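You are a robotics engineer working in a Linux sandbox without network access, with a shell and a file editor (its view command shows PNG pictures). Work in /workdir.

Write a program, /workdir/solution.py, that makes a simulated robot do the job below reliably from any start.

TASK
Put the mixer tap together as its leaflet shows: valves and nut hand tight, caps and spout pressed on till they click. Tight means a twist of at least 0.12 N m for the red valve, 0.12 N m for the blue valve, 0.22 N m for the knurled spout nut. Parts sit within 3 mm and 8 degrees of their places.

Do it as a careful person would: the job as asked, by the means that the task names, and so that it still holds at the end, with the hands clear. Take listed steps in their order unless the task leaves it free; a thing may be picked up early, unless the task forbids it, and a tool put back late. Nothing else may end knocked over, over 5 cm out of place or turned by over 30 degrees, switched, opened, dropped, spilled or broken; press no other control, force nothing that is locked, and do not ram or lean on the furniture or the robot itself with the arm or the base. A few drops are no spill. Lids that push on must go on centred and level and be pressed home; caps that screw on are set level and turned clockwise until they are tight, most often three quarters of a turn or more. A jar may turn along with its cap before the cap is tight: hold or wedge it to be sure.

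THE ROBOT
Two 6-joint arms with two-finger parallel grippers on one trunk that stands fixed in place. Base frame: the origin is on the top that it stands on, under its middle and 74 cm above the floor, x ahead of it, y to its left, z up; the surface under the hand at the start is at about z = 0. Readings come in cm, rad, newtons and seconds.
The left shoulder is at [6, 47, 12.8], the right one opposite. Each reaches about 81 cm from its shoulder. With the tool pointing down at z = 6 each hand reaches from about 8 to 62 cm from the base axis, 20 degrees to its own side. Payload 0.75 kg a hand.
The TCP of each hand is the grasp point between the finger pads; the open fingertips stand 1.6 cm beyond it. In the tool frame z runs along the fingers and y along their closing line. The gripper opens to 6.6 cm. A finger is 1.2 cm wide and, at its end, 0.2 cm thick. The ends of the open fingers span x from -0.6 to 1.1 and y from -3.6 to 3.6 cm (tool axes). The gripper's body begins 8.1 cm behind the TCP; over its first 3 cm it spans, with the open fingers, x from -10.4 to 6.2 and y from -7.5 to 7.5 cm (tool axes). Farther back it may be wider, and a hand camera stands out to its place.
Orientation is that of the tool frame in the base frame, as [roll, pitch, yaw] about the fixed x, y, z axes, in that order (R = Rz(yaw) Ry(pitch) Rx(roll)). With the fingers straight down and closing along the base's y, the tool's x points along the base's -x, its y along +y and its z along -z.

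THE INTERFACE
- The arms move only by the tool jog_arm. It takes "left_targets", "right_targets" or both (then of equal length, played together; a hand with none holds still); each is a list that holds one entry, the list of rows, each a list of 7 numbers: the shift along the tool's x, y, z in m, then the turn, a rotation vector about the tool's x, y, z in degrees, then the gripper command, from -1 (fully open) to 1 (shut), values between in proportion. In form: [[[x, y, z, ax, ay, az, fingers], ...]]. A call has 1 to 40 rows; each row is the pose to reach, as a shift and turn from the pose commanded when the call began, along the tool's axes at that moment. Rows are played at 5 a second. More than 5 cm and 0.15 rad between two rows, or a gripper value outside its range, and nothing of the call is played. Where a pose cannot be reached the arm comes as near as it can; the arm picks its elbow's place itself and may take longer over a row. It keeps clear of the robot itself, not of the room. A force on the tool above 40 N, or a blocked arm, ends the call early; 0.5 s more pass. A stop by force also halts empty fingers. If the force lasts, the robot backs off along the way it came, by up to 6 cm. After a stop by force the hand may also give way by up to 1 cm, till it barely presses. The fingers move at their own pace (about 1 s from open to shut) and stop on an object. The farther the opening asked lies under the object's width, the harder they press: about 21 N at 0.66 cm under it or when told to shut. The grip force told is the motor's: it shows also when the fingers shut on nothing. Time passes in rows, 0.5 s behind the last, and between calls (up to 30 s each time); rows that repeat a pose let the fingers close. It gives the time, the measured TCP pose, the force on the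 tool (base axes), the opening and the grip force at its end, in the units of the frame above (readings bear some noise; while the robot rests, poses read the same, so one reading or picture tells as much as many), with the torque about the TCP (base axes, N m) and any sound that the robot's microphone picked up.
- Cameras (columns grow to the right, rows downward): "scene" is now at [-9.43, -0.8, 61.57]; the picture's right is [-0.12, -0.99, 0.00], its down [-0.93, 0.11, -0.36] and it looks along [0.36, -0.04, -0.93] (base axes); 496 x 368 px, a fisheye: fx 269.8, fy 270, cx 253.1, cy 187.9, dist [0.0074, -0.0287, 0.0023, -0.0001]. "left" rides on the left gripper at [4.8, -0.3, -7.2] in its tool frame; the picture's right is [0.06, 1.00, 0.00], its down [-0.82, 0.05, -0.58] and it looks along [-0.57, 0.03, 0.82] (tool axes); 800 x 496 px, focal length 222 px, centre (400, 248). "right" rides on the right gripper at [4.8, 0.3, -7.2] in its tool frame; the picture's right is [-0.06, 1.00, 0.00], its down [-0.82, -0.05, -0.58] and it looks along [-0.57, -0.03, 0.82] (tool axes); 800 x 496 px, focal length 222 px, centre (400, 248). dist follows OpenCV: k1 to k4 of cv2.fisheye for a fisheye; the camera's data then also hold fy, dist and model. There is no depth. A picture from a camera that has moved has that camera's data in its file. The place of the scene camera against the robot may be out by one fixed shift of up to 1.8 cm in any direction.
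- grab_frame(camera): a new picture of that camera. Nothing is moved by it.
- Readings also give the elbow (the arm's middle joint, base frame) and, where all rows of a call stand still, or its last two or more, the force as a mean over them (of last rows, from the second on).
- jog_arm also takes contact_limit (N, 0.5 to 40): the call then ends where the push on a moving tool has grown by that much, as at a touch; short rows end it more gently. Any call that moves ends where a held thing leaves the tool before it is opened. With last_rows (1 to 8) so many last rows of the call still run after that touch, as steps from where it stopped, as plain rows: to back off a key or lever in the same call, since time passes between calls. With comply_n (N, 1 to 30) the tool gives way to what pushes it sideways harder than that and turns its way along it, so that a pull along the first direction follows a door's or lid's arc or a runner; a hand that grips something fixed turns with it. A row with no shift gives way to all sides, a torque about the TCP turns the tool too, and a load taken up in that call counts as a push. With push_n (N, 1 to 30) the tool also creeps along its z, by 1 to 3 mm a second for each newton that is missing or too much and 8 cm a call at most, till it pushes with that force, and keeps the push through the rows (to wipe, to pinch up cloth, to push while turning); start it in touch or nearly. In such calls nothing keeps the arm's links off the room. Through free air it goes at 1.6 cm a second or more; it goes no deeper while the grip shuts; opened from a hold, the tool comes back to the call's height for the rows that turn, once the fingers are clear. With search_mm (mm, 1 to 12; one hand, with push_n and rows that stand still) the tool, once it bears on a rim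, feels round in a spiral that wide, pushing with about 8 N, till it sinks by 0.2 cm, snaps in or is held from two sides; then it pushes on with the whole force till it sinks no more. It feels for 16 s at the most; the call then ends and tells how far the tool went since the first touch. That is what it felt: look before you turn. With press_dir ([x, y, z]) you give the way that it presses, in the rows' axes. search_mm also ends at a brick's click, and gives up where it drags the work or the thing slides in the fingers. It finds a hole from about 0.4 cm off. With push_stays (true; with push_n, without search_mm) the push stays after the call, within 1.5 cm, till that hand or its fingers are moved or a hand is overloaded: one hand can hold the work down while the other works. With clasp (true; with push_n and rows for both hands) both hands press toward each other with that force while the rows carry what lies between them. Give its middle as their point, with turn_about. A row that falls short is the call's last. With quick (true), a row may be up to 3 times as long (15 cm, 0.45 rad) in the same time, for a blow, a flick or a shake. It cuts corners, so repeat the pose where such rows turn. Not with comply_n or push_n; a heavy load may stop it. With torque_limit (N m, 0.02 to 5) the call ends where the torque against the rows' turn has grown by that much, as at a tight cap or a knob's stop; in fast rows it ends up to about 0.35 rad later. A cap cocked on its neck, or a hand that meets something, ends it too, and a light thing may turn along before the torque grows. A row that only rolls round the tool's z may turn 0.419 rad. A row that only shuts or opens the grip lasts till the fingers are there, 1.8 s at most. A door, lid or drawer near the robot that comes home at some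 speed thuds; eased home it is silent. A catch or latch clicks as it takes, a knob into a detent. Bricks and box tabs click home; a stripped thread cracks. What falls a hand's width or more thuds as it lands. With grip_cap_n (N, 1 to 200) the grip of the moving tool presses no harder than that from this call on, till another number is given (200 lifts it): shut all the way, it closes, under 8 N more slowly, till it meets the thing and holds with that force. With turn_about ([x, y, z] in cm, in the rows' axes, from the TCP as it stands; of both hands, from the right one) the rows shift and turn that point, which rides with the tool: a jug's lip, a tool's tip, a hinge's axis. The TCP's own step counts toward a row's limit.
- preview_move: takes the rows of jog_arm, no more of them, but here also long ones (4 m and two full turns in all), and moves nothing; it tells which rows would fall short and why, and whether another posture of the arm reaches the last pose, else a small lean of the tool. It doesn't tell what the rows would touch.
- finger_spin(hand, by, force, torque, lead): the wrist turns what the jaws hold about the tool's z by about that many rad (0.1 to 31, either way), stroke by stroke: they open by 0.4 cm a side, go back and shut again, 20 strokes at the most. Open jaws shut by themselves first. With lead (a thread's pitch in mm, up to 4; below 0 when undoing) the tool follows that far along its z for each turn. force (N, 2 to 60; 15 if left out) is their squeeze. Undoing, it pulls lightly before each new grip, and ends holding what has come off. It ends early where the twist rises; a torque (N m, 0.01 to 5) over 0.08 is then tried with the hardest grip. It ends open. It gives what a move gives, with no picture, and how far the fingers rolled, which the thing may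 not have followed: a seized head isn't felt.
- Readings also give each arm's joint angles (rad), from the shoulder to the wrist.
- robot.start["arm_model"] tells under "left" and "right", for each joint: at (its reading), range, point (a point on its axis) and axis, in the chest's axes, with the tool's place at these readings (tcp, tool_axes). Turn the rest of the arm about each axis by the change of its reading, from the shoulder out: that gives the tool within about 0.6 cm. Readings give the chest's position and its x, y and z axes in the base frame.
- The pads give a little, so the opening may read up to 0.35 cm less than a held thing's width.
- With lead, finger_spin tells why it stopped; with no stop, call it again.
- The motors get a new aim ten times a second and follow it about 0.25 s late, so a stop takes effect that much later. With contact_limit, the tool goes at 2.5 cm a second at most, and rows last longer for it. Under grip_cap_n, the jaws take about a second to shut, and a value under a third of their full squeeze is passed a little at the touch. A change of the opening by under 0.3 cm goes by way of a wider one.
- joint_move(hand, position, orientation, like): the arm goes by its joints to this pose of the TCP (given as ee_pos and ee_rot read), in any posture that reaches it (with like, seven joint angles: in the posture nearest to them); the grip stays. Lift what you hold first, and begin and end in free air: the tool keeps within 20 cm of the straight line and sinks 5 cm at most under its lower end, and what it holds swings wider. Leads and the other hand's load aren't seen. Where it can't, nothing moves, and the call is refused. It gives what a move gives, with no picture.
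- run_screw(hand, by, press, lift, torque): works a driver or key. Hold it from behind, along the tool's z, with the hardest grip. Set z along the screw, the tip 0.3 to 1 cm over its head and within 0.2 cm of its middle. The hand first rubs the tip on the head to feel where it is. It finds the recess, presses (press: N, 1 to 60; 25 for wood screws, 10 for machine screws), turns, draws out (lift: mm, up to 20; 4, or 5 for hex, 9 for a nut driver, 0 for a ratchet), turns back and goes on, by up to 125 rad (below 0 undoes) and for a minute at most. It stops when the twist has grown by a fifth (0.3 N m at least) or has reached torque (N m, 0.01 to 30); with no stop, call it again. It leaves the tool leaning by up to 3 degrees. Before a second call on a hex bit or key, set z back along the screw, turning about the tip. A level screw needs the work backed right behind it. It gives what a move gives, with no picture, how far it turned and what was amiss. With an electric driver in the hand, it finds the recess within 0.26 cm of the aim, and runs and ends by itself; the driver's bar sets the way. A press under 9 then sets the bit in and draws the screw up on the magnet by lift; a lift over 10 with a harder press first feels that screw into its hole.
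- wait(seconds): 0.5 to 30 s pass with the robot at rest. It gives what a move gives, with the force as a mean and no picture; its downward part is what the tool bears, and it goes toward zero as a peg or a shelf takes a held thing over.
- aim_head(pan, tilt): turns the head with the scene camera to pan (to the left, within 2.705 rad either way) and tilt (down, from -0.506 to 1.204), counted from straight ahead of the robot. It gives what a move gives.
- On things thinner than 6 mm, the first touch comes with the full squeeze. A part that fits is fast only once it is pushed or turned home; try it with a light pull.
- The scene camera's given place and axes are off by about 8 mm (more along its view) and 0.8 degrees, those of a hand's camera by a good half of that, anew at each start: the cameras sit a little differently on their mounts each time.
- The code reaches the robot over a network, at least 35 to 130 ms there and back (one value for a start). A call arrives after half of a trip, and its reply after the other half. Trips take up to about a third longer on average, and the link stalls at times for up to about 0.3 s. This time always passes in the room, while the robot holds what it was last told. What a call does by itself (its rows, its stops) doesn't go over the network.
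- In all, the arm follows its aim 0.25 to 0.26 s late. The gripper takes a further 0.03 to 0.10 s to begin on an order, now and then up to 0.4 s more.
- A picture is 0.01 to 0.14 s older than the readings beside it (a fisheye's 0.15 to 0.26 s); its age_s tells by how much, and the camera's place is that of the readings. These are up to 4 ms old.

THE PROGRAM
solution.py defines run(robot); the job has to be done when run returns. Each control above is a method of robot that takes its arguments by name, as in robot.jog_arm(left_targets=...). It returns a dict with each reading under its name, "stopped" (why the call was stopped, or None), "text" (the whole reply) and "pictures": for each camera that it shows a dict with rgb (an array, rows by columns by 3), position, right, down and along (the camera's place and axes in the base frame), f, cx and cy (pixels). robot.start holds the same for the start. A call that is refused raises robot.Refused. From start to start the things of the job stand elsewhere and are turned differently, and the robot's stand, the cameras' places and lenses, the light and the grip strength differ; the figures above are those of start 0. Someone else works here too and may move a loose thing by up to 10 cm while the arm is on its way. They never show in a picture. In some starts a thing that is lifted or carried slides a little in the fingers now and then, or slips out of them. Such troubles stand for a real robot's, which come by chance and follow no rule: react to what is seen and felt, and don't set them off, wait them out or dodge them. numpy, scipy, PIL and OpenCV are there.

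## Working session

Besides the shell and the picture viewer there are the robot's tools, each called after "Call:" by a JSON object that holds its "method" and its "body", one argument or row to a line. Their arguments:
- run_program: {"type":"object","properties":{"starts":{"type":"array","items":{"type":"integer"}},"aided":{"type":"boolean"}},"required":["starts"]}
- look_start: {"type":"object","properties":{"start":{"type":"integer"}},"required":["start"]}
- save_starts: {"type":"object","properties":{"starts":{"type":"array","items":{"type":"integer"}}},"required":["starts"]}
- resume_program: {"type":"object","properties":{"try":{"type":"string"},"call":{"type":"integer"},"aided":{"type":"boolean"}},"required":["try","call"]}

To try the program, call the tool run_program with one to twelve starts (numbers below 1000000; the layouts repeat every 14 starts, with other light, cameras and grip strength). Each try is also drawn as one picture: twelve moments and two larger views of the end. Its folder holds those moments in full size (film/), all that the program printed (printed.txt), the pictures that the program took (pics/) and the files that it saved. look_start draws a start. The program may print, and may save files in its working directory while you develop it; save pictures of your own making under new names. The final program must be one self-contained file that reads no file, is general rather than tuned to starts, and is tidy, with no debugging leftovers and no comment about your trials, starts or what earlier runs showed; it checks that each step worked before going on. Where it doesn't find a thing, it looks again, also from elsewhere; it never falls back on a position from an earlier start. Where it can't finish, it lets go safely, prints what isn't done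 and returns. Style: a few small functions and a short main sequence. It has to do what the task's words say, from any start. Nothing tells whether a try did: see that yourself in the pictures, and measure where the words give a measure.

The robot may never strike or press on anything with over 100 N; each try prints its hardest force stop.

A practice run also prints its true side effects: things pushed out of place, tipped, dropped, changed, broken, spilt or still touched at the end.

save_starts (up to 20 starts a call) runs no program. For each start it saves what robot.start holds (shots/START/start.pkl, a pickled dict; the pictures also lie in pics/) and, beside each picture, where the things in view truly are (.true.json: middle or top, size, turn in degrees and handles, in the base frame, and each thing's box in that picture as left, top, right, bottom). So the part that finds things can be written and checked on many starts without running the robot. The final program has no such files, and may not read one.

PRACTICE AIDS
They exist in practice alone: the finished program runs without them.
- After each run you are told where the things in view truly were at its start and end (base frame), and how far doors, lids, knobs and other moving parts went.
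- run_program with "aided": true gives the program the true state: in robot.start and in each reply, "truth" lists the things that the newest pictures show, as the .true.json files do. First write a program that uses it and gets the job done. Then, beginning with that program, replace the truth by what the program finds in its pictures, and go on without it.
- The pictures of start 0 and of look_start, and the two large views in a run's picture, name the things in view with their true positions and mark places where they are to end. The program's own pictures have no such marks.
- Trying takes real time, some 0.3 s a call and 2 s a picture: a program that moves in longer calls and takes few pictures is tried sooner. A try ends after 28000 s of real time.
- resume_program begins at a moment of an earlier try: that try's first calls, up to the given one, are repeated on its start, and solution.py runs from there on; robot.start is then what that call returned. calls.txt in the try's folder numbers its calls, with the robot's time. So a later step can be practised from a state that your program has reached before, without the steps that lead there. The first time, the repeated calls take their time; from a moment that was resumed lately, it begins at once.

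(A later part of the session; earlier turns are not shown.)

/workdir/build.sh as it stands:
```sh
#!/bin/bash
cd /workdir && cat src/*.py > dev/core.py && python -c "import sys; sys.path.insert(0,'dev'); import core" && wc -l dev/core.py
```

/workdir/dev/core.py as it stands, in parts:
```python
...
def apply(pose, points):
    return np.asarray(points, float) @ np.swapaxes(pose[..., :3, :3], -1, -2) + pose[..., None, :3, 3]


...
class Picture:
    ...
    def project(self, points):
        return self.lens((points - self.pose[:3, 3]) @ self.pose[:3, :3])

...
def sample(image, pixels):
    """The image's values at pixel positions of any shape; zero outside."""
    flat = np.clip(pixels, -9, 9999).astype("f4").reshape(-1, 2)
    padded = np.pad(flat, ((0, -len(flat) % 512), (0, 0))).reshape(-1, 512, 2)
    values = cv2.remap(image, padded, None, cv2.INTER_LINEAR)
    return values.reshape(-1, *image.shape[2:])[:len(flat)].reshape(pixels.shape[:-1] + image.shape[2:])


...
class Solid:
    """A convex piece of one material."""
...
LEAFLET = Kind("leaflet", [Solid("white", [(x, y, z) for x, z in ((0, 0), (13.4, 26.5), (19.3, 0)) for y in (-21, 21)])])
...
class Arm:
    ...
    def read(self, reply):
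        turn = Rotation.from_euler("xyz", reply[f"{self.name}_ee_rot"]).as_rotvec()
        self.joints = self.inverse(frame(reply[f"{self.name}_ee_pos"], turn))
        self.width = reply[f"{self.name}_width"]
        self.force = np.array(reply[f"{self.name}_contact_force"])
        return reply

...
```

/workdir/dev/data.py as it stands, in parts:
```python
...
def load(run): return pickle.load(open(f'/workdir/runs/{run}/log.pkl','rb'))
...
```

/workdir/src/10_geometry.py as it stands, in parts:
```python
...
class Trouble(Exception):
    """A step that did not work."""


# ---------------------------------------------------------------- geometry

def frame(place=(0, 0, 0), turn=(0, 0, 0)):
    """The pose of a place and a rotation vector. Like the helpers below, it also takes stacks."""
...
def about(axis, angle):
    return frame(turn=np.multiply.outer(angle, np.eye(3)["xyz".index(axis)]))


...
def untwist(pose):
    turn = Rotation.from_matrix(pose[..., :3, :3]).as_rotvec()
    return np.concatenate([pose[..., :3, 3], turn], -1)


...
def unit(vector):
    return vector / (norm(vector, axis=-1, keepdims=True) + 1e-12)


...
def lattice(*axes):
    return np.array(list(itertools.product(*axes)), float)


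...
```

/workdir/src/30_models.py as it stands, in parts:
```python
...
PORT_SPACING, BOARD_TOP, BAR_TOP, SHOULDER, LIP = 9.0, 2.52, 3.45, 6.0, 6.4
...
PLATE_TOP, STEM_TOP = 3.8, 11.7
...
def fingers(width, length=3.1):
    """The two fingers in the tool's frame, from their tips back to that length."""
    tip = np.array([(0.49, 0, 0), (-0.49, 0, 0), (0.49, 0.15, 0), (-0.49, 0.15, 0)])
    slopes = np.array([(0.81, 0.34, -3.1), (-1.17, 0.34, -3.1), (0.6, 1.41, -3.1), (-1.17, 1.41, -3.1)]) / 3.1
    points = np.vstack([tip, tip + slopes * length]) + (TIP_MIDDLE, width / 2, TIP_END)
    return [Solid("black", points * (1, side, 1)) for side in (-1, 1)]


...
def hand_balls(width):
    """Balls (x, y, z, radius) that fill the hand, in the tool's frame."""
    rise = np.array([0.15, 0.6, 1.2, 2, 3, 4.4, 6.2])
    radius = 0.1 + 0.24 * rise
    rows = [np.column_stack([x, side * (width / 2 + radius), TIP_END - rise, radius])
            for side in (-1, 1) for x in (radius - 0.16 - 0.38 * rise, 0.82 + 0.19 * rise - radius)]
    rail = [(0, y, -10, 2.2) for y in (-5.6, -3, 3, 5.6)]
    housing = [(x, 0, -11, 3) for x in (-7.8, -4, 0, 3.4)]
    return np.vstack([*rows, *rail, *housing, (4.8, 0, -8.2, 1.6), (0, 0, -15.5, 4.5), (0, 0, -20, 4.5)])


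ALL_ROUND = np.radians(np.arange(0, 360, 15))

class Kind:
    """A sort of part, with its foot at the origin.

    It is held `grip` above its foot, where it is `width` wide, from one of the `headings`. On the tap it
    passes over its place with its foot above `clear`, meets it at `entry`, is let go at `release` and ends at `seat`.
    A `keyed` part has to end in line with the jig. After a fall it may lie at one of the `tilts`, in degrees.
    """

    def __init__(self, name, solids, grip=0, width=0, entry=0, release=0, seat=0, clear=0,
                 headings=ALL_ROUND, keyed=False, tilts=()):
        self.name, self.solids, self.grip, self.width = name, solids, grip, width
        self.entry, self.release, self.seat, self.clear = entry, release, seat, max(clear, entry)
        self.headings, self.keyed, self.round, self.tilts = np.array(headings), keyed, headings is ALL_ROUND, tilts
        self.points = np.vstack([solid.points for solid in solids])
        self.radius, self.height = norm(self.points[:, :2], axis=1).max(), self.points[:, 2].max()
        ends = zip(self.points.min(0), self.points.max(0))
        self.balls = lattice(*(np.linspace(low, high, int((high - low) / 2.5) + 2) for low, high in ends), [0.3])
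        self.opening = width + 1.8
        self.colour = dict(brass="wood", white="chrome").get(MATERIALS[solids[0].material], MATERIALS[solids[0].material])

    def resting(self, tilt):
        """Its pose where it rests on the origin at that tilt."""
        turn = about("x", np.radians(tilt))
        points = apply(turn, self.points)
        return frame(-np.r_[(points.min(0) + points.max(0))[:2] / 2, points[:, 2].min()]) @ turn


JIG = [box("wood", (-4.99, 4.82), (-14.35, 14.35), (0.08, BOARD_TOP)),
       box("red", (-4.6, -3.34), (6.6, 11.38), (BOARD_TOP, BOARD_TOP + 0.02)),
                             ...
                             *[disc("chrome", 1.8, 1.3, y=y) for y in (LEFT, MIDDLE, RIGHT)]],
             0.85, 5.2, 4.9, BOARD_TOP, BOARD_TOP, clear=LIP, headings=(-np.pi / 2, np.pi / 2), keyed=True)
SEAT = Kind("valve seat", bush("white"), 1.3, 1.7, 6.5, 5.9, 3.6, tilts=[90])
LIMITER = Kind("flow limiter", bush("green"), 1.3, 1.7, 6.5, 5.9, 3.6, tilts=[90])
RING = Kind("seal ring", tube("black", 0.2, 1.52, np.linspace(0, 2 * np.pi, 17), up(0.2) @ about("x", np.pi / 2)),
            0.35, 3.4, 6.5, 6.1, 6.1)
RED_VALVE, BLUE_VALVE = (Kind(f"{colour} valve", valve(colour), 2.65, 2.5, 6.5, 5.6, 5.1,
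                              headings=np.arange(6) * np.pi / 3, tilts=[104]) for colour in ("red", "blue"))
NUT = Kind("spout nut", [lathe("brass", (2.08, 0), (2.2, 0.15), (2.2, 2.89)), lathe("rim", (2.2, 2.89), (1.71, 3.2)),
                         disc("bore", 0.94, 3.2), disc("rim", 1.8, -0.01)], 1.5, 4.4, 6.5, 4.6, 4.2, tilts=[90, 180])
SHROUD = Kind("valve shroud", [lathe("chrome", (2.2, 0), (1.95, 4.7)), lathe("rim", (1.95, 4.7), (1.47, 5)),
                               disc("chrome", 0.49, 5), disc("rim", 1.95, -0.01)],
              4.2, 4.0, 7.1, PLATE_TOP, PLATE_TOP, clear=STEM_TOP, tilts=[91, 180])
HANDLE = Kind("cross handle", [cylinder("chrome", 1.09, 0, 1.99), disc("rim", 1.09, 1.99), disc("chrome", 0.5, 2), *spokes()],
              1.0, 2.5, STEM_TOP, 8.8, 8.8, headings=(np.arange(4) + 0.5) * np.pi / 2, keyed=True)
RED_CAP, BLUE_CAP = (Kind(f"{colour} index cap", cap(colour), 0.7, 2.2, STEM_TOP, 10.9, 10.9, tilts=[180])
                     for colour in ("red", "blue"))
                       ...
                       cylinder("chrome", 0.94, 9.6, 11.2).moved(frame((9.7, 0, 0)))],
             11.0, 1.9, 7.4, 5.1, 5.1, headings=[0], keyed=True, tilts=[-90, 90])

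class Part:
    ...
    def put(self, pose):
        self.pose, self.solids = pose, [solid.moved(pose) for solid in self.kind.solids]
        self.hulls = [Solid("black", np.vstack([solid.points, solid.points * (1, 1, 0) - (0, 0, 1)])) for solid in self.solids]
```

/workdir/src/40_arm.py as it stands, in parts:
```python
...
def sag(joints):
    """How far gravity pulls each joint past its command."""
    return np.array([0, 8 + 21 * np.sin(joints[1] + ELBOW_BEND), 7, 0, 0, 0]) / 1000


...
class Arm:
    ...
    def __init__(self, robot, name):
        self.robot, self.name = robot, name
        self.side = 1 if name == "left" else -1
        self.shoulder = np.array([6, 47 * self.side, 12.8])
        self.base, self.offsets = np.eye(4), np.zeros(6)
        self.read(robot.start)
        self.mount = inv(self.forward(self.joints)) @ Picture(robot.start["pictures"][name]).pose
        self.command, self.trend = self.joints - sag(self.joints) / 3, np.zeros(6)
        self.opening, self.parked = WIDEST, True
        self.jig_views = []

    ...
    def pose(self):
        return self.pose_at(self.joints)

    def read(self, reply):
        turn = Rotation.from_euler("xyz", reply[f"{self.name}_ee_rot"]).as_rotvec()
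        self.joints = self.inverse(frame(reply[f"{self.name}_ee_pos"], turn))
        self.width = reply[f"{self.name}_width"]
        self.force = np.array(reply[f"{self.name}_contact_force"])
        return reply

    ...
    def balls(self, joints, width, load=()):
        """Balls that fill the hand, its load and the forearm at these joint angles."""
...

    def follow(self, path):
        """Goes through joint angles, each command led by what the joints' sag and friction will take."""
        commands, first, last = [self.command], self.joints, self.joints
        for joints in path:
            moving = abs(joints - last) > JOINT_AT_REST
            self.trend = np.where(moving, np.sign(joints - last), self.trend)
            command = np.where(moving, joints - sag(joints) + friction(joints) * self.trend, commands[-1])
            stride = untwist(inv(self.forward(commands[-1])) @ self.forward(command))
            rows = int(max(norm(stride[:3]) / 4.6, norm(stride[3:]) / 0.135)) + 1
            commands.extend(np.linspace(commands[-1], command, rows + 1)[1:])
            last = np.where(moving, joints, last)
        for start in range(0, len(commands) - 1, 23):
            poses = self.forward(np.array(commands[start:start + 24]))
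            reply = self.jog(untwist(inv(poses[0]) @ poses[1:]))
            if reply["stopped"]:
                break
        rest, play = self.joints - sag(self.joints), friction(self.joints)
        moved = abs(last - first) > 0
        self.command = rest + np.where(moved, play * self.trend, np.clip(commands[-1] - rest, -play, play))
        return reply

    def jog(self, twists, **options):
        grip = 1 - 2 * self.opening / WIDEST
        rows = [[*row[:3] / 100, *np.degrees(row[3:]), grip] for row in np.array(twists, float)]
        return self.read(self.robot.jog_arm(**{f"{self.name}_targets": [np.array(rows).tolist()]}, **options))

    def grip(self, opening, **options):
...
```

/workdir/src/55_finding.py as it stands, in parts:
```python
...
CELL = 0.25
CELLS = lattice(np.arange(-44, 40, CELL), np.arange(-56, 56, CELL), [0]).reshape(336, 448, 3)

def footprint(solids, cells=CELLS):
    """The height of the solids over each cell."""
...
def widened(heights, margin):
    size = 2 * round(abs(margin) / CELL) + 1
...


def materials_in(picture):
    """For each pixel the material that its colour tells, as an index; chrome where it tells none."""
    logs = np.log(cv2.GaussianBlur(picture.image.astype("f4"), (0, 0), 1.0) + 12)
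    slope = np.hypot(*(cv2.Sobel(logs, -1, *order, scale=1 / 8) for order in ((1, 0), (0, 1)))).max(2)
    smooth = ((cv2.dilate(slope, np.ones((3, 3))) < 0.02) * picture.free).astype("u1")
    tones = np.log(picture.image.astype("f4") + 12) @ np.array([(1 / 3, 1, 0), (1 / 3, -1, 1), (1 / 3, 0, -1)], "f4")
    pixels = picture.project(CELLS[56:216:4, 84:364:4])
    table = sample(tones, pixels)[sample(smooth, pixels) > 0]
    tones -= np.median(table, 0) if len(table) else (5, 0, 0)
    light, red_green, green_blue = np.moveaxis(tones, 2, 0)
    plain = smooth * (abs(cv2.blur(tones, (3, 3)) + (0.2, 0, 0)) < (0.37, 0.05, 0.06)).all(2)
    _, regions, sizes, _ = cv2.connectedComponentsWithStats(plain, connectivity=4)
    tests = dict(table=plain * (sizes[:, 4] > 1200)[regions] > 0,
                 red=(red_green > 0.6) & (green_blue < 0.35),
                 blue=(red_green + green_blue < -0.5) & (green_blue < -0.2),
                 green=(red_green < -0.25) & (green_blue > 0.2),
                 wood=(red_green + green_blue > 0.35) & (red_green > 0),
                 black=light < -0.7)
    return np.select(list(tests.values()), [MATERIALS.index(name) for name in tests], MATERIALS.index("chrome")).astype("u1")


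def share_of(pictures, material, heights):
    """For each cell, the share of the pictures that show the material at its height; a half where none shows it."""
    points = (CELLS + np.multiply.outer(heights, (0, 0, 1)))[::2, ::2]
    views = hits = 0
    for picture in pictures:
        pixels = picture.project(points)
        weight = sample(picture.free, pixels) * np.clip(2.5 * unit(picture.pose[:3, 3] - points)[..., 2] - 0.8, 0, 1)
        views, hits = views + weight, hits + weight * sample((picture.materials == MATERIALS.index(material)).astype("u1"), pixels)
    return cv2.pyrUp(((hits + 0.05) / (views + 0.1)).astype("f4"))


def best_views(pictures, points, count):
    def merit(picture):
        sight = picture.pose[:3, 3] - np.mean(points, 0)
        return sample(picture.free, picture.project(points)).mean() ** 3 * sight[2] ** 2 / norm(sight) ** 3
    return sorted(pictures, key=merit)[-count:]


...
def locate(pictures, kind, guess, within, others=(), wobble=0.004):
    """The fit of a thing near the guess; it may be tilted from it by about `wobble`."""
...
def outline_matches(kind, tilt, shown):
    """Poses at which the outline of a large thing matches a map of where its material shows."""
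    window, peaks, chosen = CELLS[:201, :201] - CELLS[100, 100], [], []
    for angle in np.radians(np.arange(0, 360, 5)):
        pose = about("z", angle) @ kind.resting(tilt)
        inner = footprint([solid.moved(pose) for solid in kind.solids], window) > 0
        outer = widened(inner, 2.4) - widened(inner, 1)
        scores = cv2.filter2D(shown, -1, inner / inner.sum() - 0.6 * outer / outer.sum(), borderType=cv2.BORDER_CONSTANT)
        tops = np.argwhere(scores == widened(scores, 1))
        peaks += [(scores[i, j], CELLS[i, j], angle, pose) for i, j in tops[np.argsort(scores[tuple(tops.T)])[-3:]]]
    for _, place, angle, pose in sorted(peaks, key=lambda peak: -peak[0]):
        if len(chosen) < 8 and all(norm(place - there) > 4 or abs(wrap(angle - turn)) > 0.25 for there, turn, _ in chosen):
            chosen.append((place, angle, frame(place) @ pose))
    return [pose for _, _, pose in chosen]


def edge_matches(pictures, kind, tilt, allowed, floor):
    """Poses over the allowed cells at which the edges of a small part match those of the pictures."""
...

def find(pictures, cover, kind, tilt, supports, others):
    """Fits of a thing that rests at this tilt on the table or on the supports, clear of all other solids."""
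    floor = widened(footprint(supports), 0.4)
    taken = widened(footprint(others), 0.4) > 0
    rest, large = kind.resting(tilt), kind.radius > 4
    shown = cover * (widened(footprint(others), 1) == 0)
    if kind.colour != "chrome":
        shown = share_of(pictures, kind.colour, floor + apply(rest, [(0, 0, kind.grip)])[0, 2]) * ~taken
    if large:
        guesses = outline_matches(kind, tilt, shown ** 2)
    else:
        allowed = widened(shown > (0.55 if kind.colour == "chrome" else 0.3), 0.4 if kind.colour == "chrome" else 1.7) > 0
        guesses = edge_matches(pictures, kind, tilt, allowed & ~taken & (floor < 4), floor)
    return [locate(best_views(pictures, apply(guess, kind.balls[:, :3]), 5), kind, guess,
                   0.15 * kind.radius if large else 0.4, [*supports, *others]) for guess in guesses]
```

```bash
cd /workdir; python - <<'E'
s=open('src/55_finding.py').read()
s=s.replace("np.arange(-44, 40, CELL), np.arange(-56, 56, CELL), [0]).reshape(336, 448, 3)","np.arange(-42, 42, CELL), np.arange(-50, 50, CELL), [0]).reshape(336, 400, 3)").replace("CELLS[56:216:4, 84:364:4]","CELLS[48:208:4, 60:340:4]")
s=s.replace("    for angle in np.radians(np.arange(0, 360, 5)):\n        pose","    for angle in np.radians(np.arange(-45, 46, 5) if kind is LEAFLET else np.arange(0, 360, 5)):\n        pose")
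a=s.index('    shown = cover *'); b=s.index('    return [locate(best')
s=s[:a]+'''    if kind.colour == "chrome":
        shown = cover * (widened(footprint(others), 1) == 0)
        allowed = widened(shown > 0.55, 0.4) - widened(widened(shown > 0.8, -4.5), 4.5)
    else:
        shown = share_of(pictures, kind.colour, floor + apply(rest, [(0, 0, kind.grip)])[0, 2]) * ~taken
        allowed = widened(shown > 0.3, 1.7)
    if large:
        guesses = outline_matches(kind, tilt, shown ** 2)
    else:
        guesses = edge_matches(pictures, kind, tilt, (allowed > 0) & ~taken & (floor < 4), floor)
'''+s[b:]
open('src/55_finding.py','w').write(s)
E
./build.sh; export OMP_NUM_THREADS=1 OPENBLAS_NUM_THREADS=1; python dev/det.py 0 1 5 7 11 13 > tmp/o1 2>&1 & python dev/det.py 2 3 6 8 12 > tmp/o2 2>&1; wait; cat tmp/o1 tmp/o2
```

```text
1001 dev/core.py
0 | stand [  5.  -22.5] 0 43* 28 9 7 | spout 0.33 |  rack [ 8.8 25. ] 0 44* 43* 10* 10* | aflet [20.  0.] -0 37* 17 14 14 | plate [-28.  -11.7] -74 40* 40* 17* 15* | 13s
    | rlve 30* 10 | blve 51* 9 | rcap 42* 1 | bcap 50* 31 | fter 54* | snut 45* 11 | sing 51* 50* 50* 36* | cdle 36* 34* 20[-19. -49.] | voud 35* 27* 14[  5. -28.] | veat 46* 44* 27[-13.  40.] | 59s
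1 | stand [  4.9 -22.4] -0 44* 32 10 9 | spout 0.38 |  rack [ 9.1 25.2] -180 50* 49* 13* 12* | aflet [19.4  0.9] -1 44* 44* 44* 19 | plate [-21.9 -10.1] 72 47* 46* 29 24 | 14s
    | rlve 47* 16 | blve 50* 7 | rcap 66* 11 | bcap 64* 7 | fter 54* 9 | snut 47* 20 | sing 42* 41* 35* 24 | cdle 32* 30* 25[-24. -50.] | voud 33* 32* 16[ 6. 25.] | veat 43* 41* 30[-13.  40.] | 70s
5 | stand [  4.8 -22.4] 0 47* 30 8 8 | spout 0.36 |  rack [ 9.1 25. ] -180 63* 63* 13* 13* | aflet [19.4  3. ] 3 44* 42* 25 15 | plate [-19.    4.7] 40 41* 41* 21* 20* | 13s
    | rlve 43* 13 | blve 53* 12 | rcap 58* 15 | bcap 57* 16 | fter 61* 14 | snut 52* 16 | sing 59* 57* 55* 26 | cdle 46* 46* 20[-25. -50.] | voud 44* 42* 16[32. 27.] | veat 59* 55* 31[-13.  40.] | 60s
7 | stand [  4.9 -22.3] -0 40* 26 10 9 | spout 0.34 |  rack [ 9. 25.] 0 58* 58* 14* 12* | aflet [19.7  1.3] 1 40* 40* 13 13 | plate [-18.3  -5. ] 30 38* 38* 16* 15* | 11s
    | rlve 46* 13 | blve 40* 11 | rcap 58* 13 | bcap 52* 0 | fter 49* 9 | snut 43* 15 | sing 53* 45* 43* 21 | cdle 38* 31* 19[ 13. -50.] | voud 34* 31* 16[-42. -33.] | veat 50* 47* 29[-13.  46.] | 67s
11 | stand [  4.9 -22.4] 0 42* 26 10 8 | spout 0.38 |  rack [ 9. 25.] -0 61* 60* 14* 13* | aflet [20.1 -0. ] 0 41* 39* 17 17 | plate [-12.7  -0.8] -1 48* 48* 16* 15* | 14s
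    | rlve 49* 9 | blve 53* 7 | rcap 64* 9 | bcap 53* 17 | fter 61* 10 | snut 56* 13 | sing 54* 53* 51* 25 | cdle 42* 39* 22[39. 22.] | voud 41* 38* 17[20. 23.] | veat 62* 61* 32[-13.  40.] | 59s
13 | stand [  4.8 -22.4] 0 50* 30 12 9 | spout 0.41 |  rack [ 9. 25.] -180 51* 51* 19* 13* | aflet [19.5  5.4] 1 43* 43* 22 20 | plate [-23.7  -2. ] 156 42* 42* 19* 17* | 10s
    | rlve 47* 12 | blve 54* 10 | rcap 58* 12* | bcap 60* 5 | fter 63* | snut 50* 12 | sing 57* 55* 51* 25 | cdle 41* 40* 28[39. 25.] | voud 44* 40* 19[-27. -26.] | veat 58* 54* 32[-13.  40.] | 45s
2 | stand [  5.1 -22.4] -0 44* 28 16 14 | spout 0.37 |  rack [ 8.9 25. ] -180 54* 54* 11* 11* | aflet [16.5  5.9] 5 50* 47* 23 19 | plate [-25.8  -4.2] -84 41* 41* 13 11 | 13s
    | rlve 41* 13 | blve 53* 12 | rcap 51* 24 | bcap 46* 13 | fter 52* 14 | snut 45* 16 | sing 58* 52* 51* 24 | cdle 43* 43* 24[-14. -50.] | voud 46* 41* 19[ 19. -26.] | veat 52* 51* 29[-13.  46.] | 63s
3 | stand [  4.8 -22.4] -0 39* 24 17 16 | spout 0.28 |  rack [ 9.  24.9] -180 56* 55* 18* 17* | aflet [19.4  0.5] -2 39* 39* 14 13 | plate [-18.2  -8.5] 155 35* 35* 13 13 | 13s
    | rlve 43* 13 | blve 37* 7 | rcap 52* 24 | bcap 55* 7 | fter 49* 11 | snut 41* 14 | sing 51* 51* 47* 27 | cdle 39* 38* 24[40. 22.] | voud 42* 34* 18[33. 23.] | veat 48* 46* 33[-13.  40.] | 63s
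6 | stand [  4.9 -22.4] 0 51* 33 11 11 | spout 0.39 |  rack [ 8.9 25.1] 0 51* 50* 12* 12* | aflet [20.1 -3.7] -1 41* 19 16 16 | plate [-23.4   0.1] -178 41* 41* 18* 18* | 14s
    | rlve 55* 13 | blve 56* 15 | rcap 61* 8 | bcap 67* 9 | fter 49* | snut 56* 12 | sing 51* 46* 45* 21 | cdle 34* 34* 21[ 19. -11.] | voud 43* 37* 20[ 19. -20.] | veat 45* 42* 31[-13.  46.] | 61s
8 | stand [  4.9 -22.4] -0 40* 25 10 9 | spout 0.32 |  rack [ 9.1 25.1] 0 42* 42* 12* 12* | aflet [20.1  0.1] -0 41* 26 19 16 | plate [-23.7  -1.5] 14 39* 38* 18 18 | 10s
    | rlve 51* 13 | blve 47* 7 | rcap 58* 9 | bcap 66* | fter 60* 11 | snut 47* 16 | sing 39* 38* 36* 23 | cdle 33* 31* 25[-23. -50.] | voud 35* 32* 20[ -6. -41.] | veat 46* 38* 29[-13.  40.] | 55s
12 | stand [  4.8 -22.4] -0 40* 28 10 9 | spout 0.34 |  rack [ 9. 25.] 0 64* 64* 14* 14* | aflet [18.  -4.6] 0 42* 42* 17 17 | plate [-12.6  -1.1] -3 48* 48* 27 24 | 13s
    | rlve 43* 10 | blve 51* 11 | rcap 64* 50* | bcap 56* 4 | fter 57* 10 | snut 50* 15 | sing 57* 55* 54* 26 | cdle 44* 43* 24[-23. -50.] | voud 44* 41* 19[32. 19.] | veat 57* 47* 34[-13.  46.] | 64s
```

```bash
cd /workdir; python - <<'E'
s=open('src/55_finding.py').read()
s=s.replace('''                 black=light < -0.7)''','''                 black=light < -0.7, rim=abs(red_green) > 0.25)''')
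s=s.replace('''    """For each pixel the material that its colour tells, as an index; chrome where it tells none."""''','''    """For each pixel the material that its colour tells, as an index: chrome for any grey, rim for any other tint."""''')
a=s.index('def share_of('); b=s.index('def best_views(')
s=s[:a]+'''def share_of(pictures, materials, heights):
    """For each cell, the share of the pictures that show one of the materials at its height."""
    points = (CELLS + np.multiply.outer(heights, (0, 0, 1)))[::2, ::2]
    wanted, views, hits = np.isin(MATERIALS, materials).astype("u1"), 0.1, 0
    for picture in pictures:
        pixels = picture.project(points)
        weight = sample(picture.free, pixels) * np.clip(2.5 * unit(picture.pose[:3, 3] - points)[..., 2] - 0.8, 0, 1)
        views, hits = views + weight, hits + weight * sample(wanted[picture.materials], pixels)
    return cv2.pyrUp((hits / views).astype("f4"))


'''+s[b:]
a=s.index('def find(')
s=s[:a]+'''def find(pictures, kind, tilt, supports, others):
    """Fits of a thing that rests at this tilt on the table or on the supports, clear of all other solids."""
    floor, rest, large = widened(footprint(supports), 0.4), kind.resting(tilt), kind.radius > 4
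    free = (widened(footprint(others), 0.4) == 0) & (floor < 4)
    height = floor + min(apply(rest, [(0, 0, kind.waist)])[0, 2], 0.5 if kind.colour == "chrome" else 3)
    shown = share_of(pictures, ["chrome", "black"] if kind.colour == "chrome" else [kind.colour], height) * free
    if large:
        guesses = outline_matches(kind, tilt, shown ** 2)
    elif kind.colour == "chrome":
        guesses = edge_matches(pictures, kind, tilt, free & (widened(widened(shown > 0.45, -0.5), 1) > 0), floor)
    else:
        guesses = edge_matches(pictures, kind, tilt, free & (widened(shown > 0.3, 1.7) > 0), floor)
    return [locate(best_views(pictures, apply(guess, kind.balls[:, :3]), 5), kind, guess,
                   0.15 * kind.radius if large else 0.4, [*supports, *others]) for guess in guesses]


def unknown_things(pictures, known):
    """Prisms round whatever else stands on the table."""
    standing, prisms = widened(footprint(known), 2) == 0, []
    for level, top in (0.5, 3), (3, 6), (6, 9), (9, 13):
        standing &= share_of(pictures, [name for name in MATERIALS if name != "table"], level) > 0.9
        labels, count = ndimage.label(widened(widened(standing, -0.6), 0.6))
        for label in range(1, count + 1):
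            outline = cv2.convexHull(CELLS[labels == label][:, :2].astype("f4"))[:, 0]
            prisms.append(Solid("black", [(x, y, z) for x, y in outline for z in (-1, top)]))
    return prisms
'''
open('src/55_finding.py','w').write(s)

s=open('src/30_models.py').read()
a=s.index('class Kind:'); b=s.index('JIG = [box')
s=s[:a]+'''class Kind:
    """A sort of part, with its foot at the origin.

    It is held `grip` above its foot, where it is `width` wide, from one of the `headings`. On the tap it passes
    over its place with its foot above `clear`, meets it at `entry`, is in it below `inside` and ends at `seat`.
    A `keyed` part has to end in line with the jig. After a fall it may lie at one of the `tilts`, in degrees.
    """

    def __init__(self, name, solids, grip=0, width=0, entry=0, inside=0, seat=0, clear=0,
                 headings=ALL_ROUND, keyed=False, tilts=()):
        self.name, self.solids, self.grip, self.width = name, solids, grip, width
        self.entry, self.inside, self.seat, self.clear = entry, inside, seat, max(clear, entry)
        self.headings, self.keyed, self.round, self.tilts = np.array(headings), keyed, headings is ALL_ROUND, tilts
        self.points = np.vstack([solid.points for solid in solids])
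        self.radius, self.height = norm(self.points[:, :2], axis=1).max(), self.points[:, 2].max()
        ends = zip(self.points.min(0), self.points.max(0))
        self.balls = lattice(*(np.linspace(low, high, int((high - low) / 2.5) + 2) for low, high in ends), [0.3])
        self.opening, self.waist = width + (1.8 if self.height > 1 else 1.25), min(grip, self.height / 2)
        self.colour = dict(brass="wood", white="chrome").get(MATERIALS[solids[0].material], MATERIALS[solids[0].material])

    def resting(self, tilt):
        """Its pose where it rests on the origin at that tilt."""
        turn = about("x", np.radians(tilt))
        points = apply(turn, self.points)
        return frame(-np.r_[(points.min(0) + points.max(0))[:2] / 2, points[:, 2].min()]) @ turn


'''+s[b:]
s=s.replace("0.85, 5.2, 4.9, BOARD_TOP, BOARD_TOP,","0.85, 5.2, 4.9, 2.95, BOARD_TOP,")
s=s.replace("1.3, 1.7, 6.5, 5.9, 3.6","1.3, 1.7, LIP, 6.05, 3.6").replace("0.35, 3.4, 6.5, 6.1, 6.1)","0.5, 3.4, LIP, 6.22, 6.05)")
s=s.replace("2.65, 2.5, 6.5, 5.6, 5.1,","2.65, 2.5, LIP, 5.9, 5.1,").replace("1.5, 4.4, 6.5, 4.6, 4.2,","1.5, 4.4, 6.45, 5.1, 4.2,")
s=s.replace("4.2, 4.0, 7.1, PLATE_TOP, PLATE_TOP,","4.2, 4.0, 7.0, 4.2, PLATE_TOP,").replace("STEM_TOP, 8.8, 8.8,","STEM_TOP, 9.15, 8.8,")
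s=s.replace("STEM_TOP, 10.9, 10.9,","STEM_TOP, 11.4, 10.9,").replace("1.9, 7.4, 5.1, 5.1,","1.9, 7.4, 5.9, 5.1,")
s=s.replace("    return np.vstack([*rows, *rail, *housing, (4.8, 0, -8.2, 1.6),","    return np.vstack([*rows, *rail, *housing, (-9, 0, -9.5, 1.4), (4.8, 0, -8.2, 1.6),")
s=s.replace('''        self.hulls = [Solid''','''        self.upright = pose[2, 2] > 0.85
        self.hulls = [Solid''')
open('src/30_models.py','w').write(s)

s=open('src/40_arm.py').read()
s=s.replace('''        self.force = np.array(reply[f"{self.name}_contact_force"])
''','''        self.force, self.torque = (np.array(reply[f"{self.name}_{key}"]) for key in ("contact_force", "wrist_torque"))
        self.sounds += str(reply.get("heard", ""))
''')
s=s.replace('''        self.base, self.offsets = np.eye(4), np.zeros(6)
''','''        self.base, self.offsets, self.sounds = np.eye(4), np.zeros(6), ""
''')
s=s.replace('''            reply = self.jog(untwist(inv(poses[0]) @ poses[1:]))
            if reply["stopped"]:
                break
''','''            reply = self.jog(untwist(inv(poses[0]) @ poses[1:]))
            if reply["stopped"]:
                break
''')
s=s.replace('''        return self.read(self.robot.jog_arm(**{f"{self.name}_targets": [np.array(rows).tolist()]}, **options))
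''','''        reply = self.read(self.robot.jog_arm(**{f"{self.name}_targets": [np.array(rows).tolist()]}, **options))
        if reply["stopped"] or options:
            self.command = self.joints - sag(self.joints)
        if "left the tool" in str(reply["stopped"]):
            raise Dropped(f"the {self.name} hand lost what it held")
        return reply
''')
s=s.replace('''        moved = abs(last - first) > 0
        self.command = rest + np.where(moved, play * self.trend, np.clip(commands[-1] - rest, -play, play))
''','''        moved = abs(last - first) > 0
        self.command = rest + np.where(moved, play * self.trend, np.clip(commands[-1] - rest, -play, play))
''')
open('src/40_arm.py','w').write(s)
s=open('src/10_geometry.py').read()
s=s.replace('''    """A step that did not work."""
''','''    """A step that did not work."""


class Dropped(Trouble):
    """A part has left the fingers."""
''')
open('src/10_geometry.py','w').write(s)
E
sed -n '/def follow/,/def grip/p' src/40_arm.py; python - <<'E'
import pickle,numpy as np
np.set_printoptions(precision=2,suppress=True,linewidth=200)
for k in (0,4,9):
    L=pickle.load(open(f'/workdir/runs/014_start{k}/log.pkl','rb'))
    for d in L['D']:
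        if d['method']=='hop' and d['kind'] in('spout nut','blue index cap','spout','seal ring'): print(k,d['kind'][-4:],*[f"{s[:2]}{a}{t[2:4]}{'S' if e and 'heard' in e else ''}" for s,a,t,e,f in d['rec']])
E
```

```text
    def follow(self, path):
        """Goes through joint angles, each command led by what the joints' sag and friction will take."""
        commands, first, last = [self.command], self.joints, self.joints
        for joints in path:
            moving = abs(joints - last) > JOINT_AT_REST
            self.trend = np.where(moving, np.sign(joints - last), self.trend)
            command = np.where(moving, joints - sag(joints) + friction(joints) * self.trend, commands[-1])
            stride = untwist(inv(self.forward(commands[-1])) @ self.forward(command))
            rows = int(max(norm(stride[:3]) / 4.6, norm(stride[3:]) / 0.135)) + 1
            commands.extend(np.linspace(commands[-1], command, rows + 1)[1:])
            last = np.where(moving, joints, last)
        for start in range(0, len(commands) - 1, 23):
            poses = self.forward(np.array(commands[start:start + 24]))
            reply = self.jog(untwist(inv(poses[0]) @ poses[1:]))
            if reply["stopped"]:
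                break
        rest, play = self.joints - sag(self.joints), friction(self.joints)
        moved = abs(last - first) > 0
        self.command = rest + np.where(moved, play * self.trend, np.clip(commands[-1] - rest, -play, play))
        return reply

    def jog(self, twists, **options):
        grip = 1 - 2 * self.opening / WIDEST
        rows = [[*row[:3] / 100, *np.degrees(row[3:]), grip] for row in np.array(twists, float)]
        reply = self.read(self.robot.jog_arm(**{f"{self.name}_targets": [np.array(rows).tolist()]}, **options))
        if reply["stopped"] or options:
            self.command = self.joints - sag(self.joints)
        if "left the tool" in str(reply["stopped"]):
            raise Dropped(f"the {self.name} hand lost what it held")
        return reply

    def grip(self, opening, **options):
0 ring ho[-0.12 -0.1   7.14][7.2 4. ] ho[-0.18 -0.09  6.72][6.8 4. ] ho[-0.25  0.    6.33][6.4 4. ] ho[-0.16  0.01  6.5 ][6.6 4. ] ho[-0.13  0.01  6.55][6.6 4. ]
0 ring ho[-0.08 -0.08  7.13][7.1 1. ] ho[0.   0.05 6.13][6.1 1. ]
0  nut ho[0.33 0.13 7.4 ][7.6 1. ] ho[ 0.13 -0.06  6.37][6.6 0. ] ho[ 0.14 -0.02  6.36][6.6 0. ] ho[0.22 0.   6.4 ][6.6 0. ] ho[0.18 0.04 6.38][6.6 0. ] de[0.36 0.55 5.82][ 5.7 12. ]
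0  nut ho[-0.04  0.09  7.28][7.5 1. ] ho[-0.05  0.    6.22][6.4 0. ] de[0.05 0.36 5.83][6.1 0. ]
0  cap ho[-0.14 -0.16 12.5 ][12.8  1. ] ho[-0.04  0.   11.36][11.7  0. ] de[ 0.02  0.06 10.97][11.3  0. ]
0 pout ho[0.03 0.11 8.15][-0.5 92. ] ho[ 0.   -0.03  7.18][-0.5 92. ] ho[0.08 0.09 7.42][-0.5 92. ] ho[-0.17 -0.26  6.94][-0.5 92. ] de[-0.07 -0.05  4.95][-0.5 92. ]
4 ring ho[0.03 0.02 6.25][6.4 1. ] ho[0.03 0.01 6.25][6.4 1. ]
4 ring ho[0.14 0.04 7.34][7.5 1. ] ho[ 0.1  -0.08  6.34][6.5 0. ] ho[ 0.22 -0.08  6.4 ][6.6 0. ] ho[-0.   -0.01  6.41][6.6 1. ] ho[-0.01  0.13  6.36][6.5 1. ]
4  nut ho[0.01 0.15 7.11][  0. 180.] ho[0.05 0.06 6.33][  0. 180.] ho[ 0.07 -0.01  6.51][  0. 180.] ho[-0.05  0.11  6.5 ][  0. 180.] ho[ 0.06 -0.17  5.98][  0. 180.] de[ 0.15 -0.06  5.3 ][  0. 180.]
4  nut ho[0.35 0.02 7.17][  0. 180.] ho[0.38 0.06 6.6 ][  0. 180.] ho[ 0.14 -0.03  6.41][  0. 180.] ho[ 0.18 -0.05  6.3 ][  0. 180.] ho[0.21 0.05 6.28][  0. 180.] de[0.29 0.14 5.41][  0. 180.]
4  cap ho[ 0.04 -0.09 12.63][12.9  1. ] ho[-0.   -0.06 11.26][11.5  1. ] de[ 0.02  0.   11.19][11.5  1. ]
4 pout ho[-0.06  0.13  8.28][8.2 0. ] ho[-0.17 -0.04  7.1 ][7.1 1. ] de[-0.29 -0.22  5.22][5. 1.]
9 ring ho[0.18 0.01 7.44][7.5 1. ] ho[ 0.05 -0.08  6.31][6.4 1. ] ho[-0.   -0.03  6.38][6.4 1. ] ho[-0.02 -0.05  6.46][6.5 1. ] ho[-0.09 -0.11  6.39][6.5 0. ]
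9  nut ho[0.23 0.16 7.49][7.7 1. ] ho[0.16 0.06 6.25][6.4 1. ] de[0.23 0.22 4.78][ 4.3 14. ]
9  nut ho[0.02 0.04 7.21][-0.4 90. ] ho[ 0.02 -0.1   6.16][-0.4 90. ] de[ 0.02 -0.08  4.41][-0.4 90. ]
```

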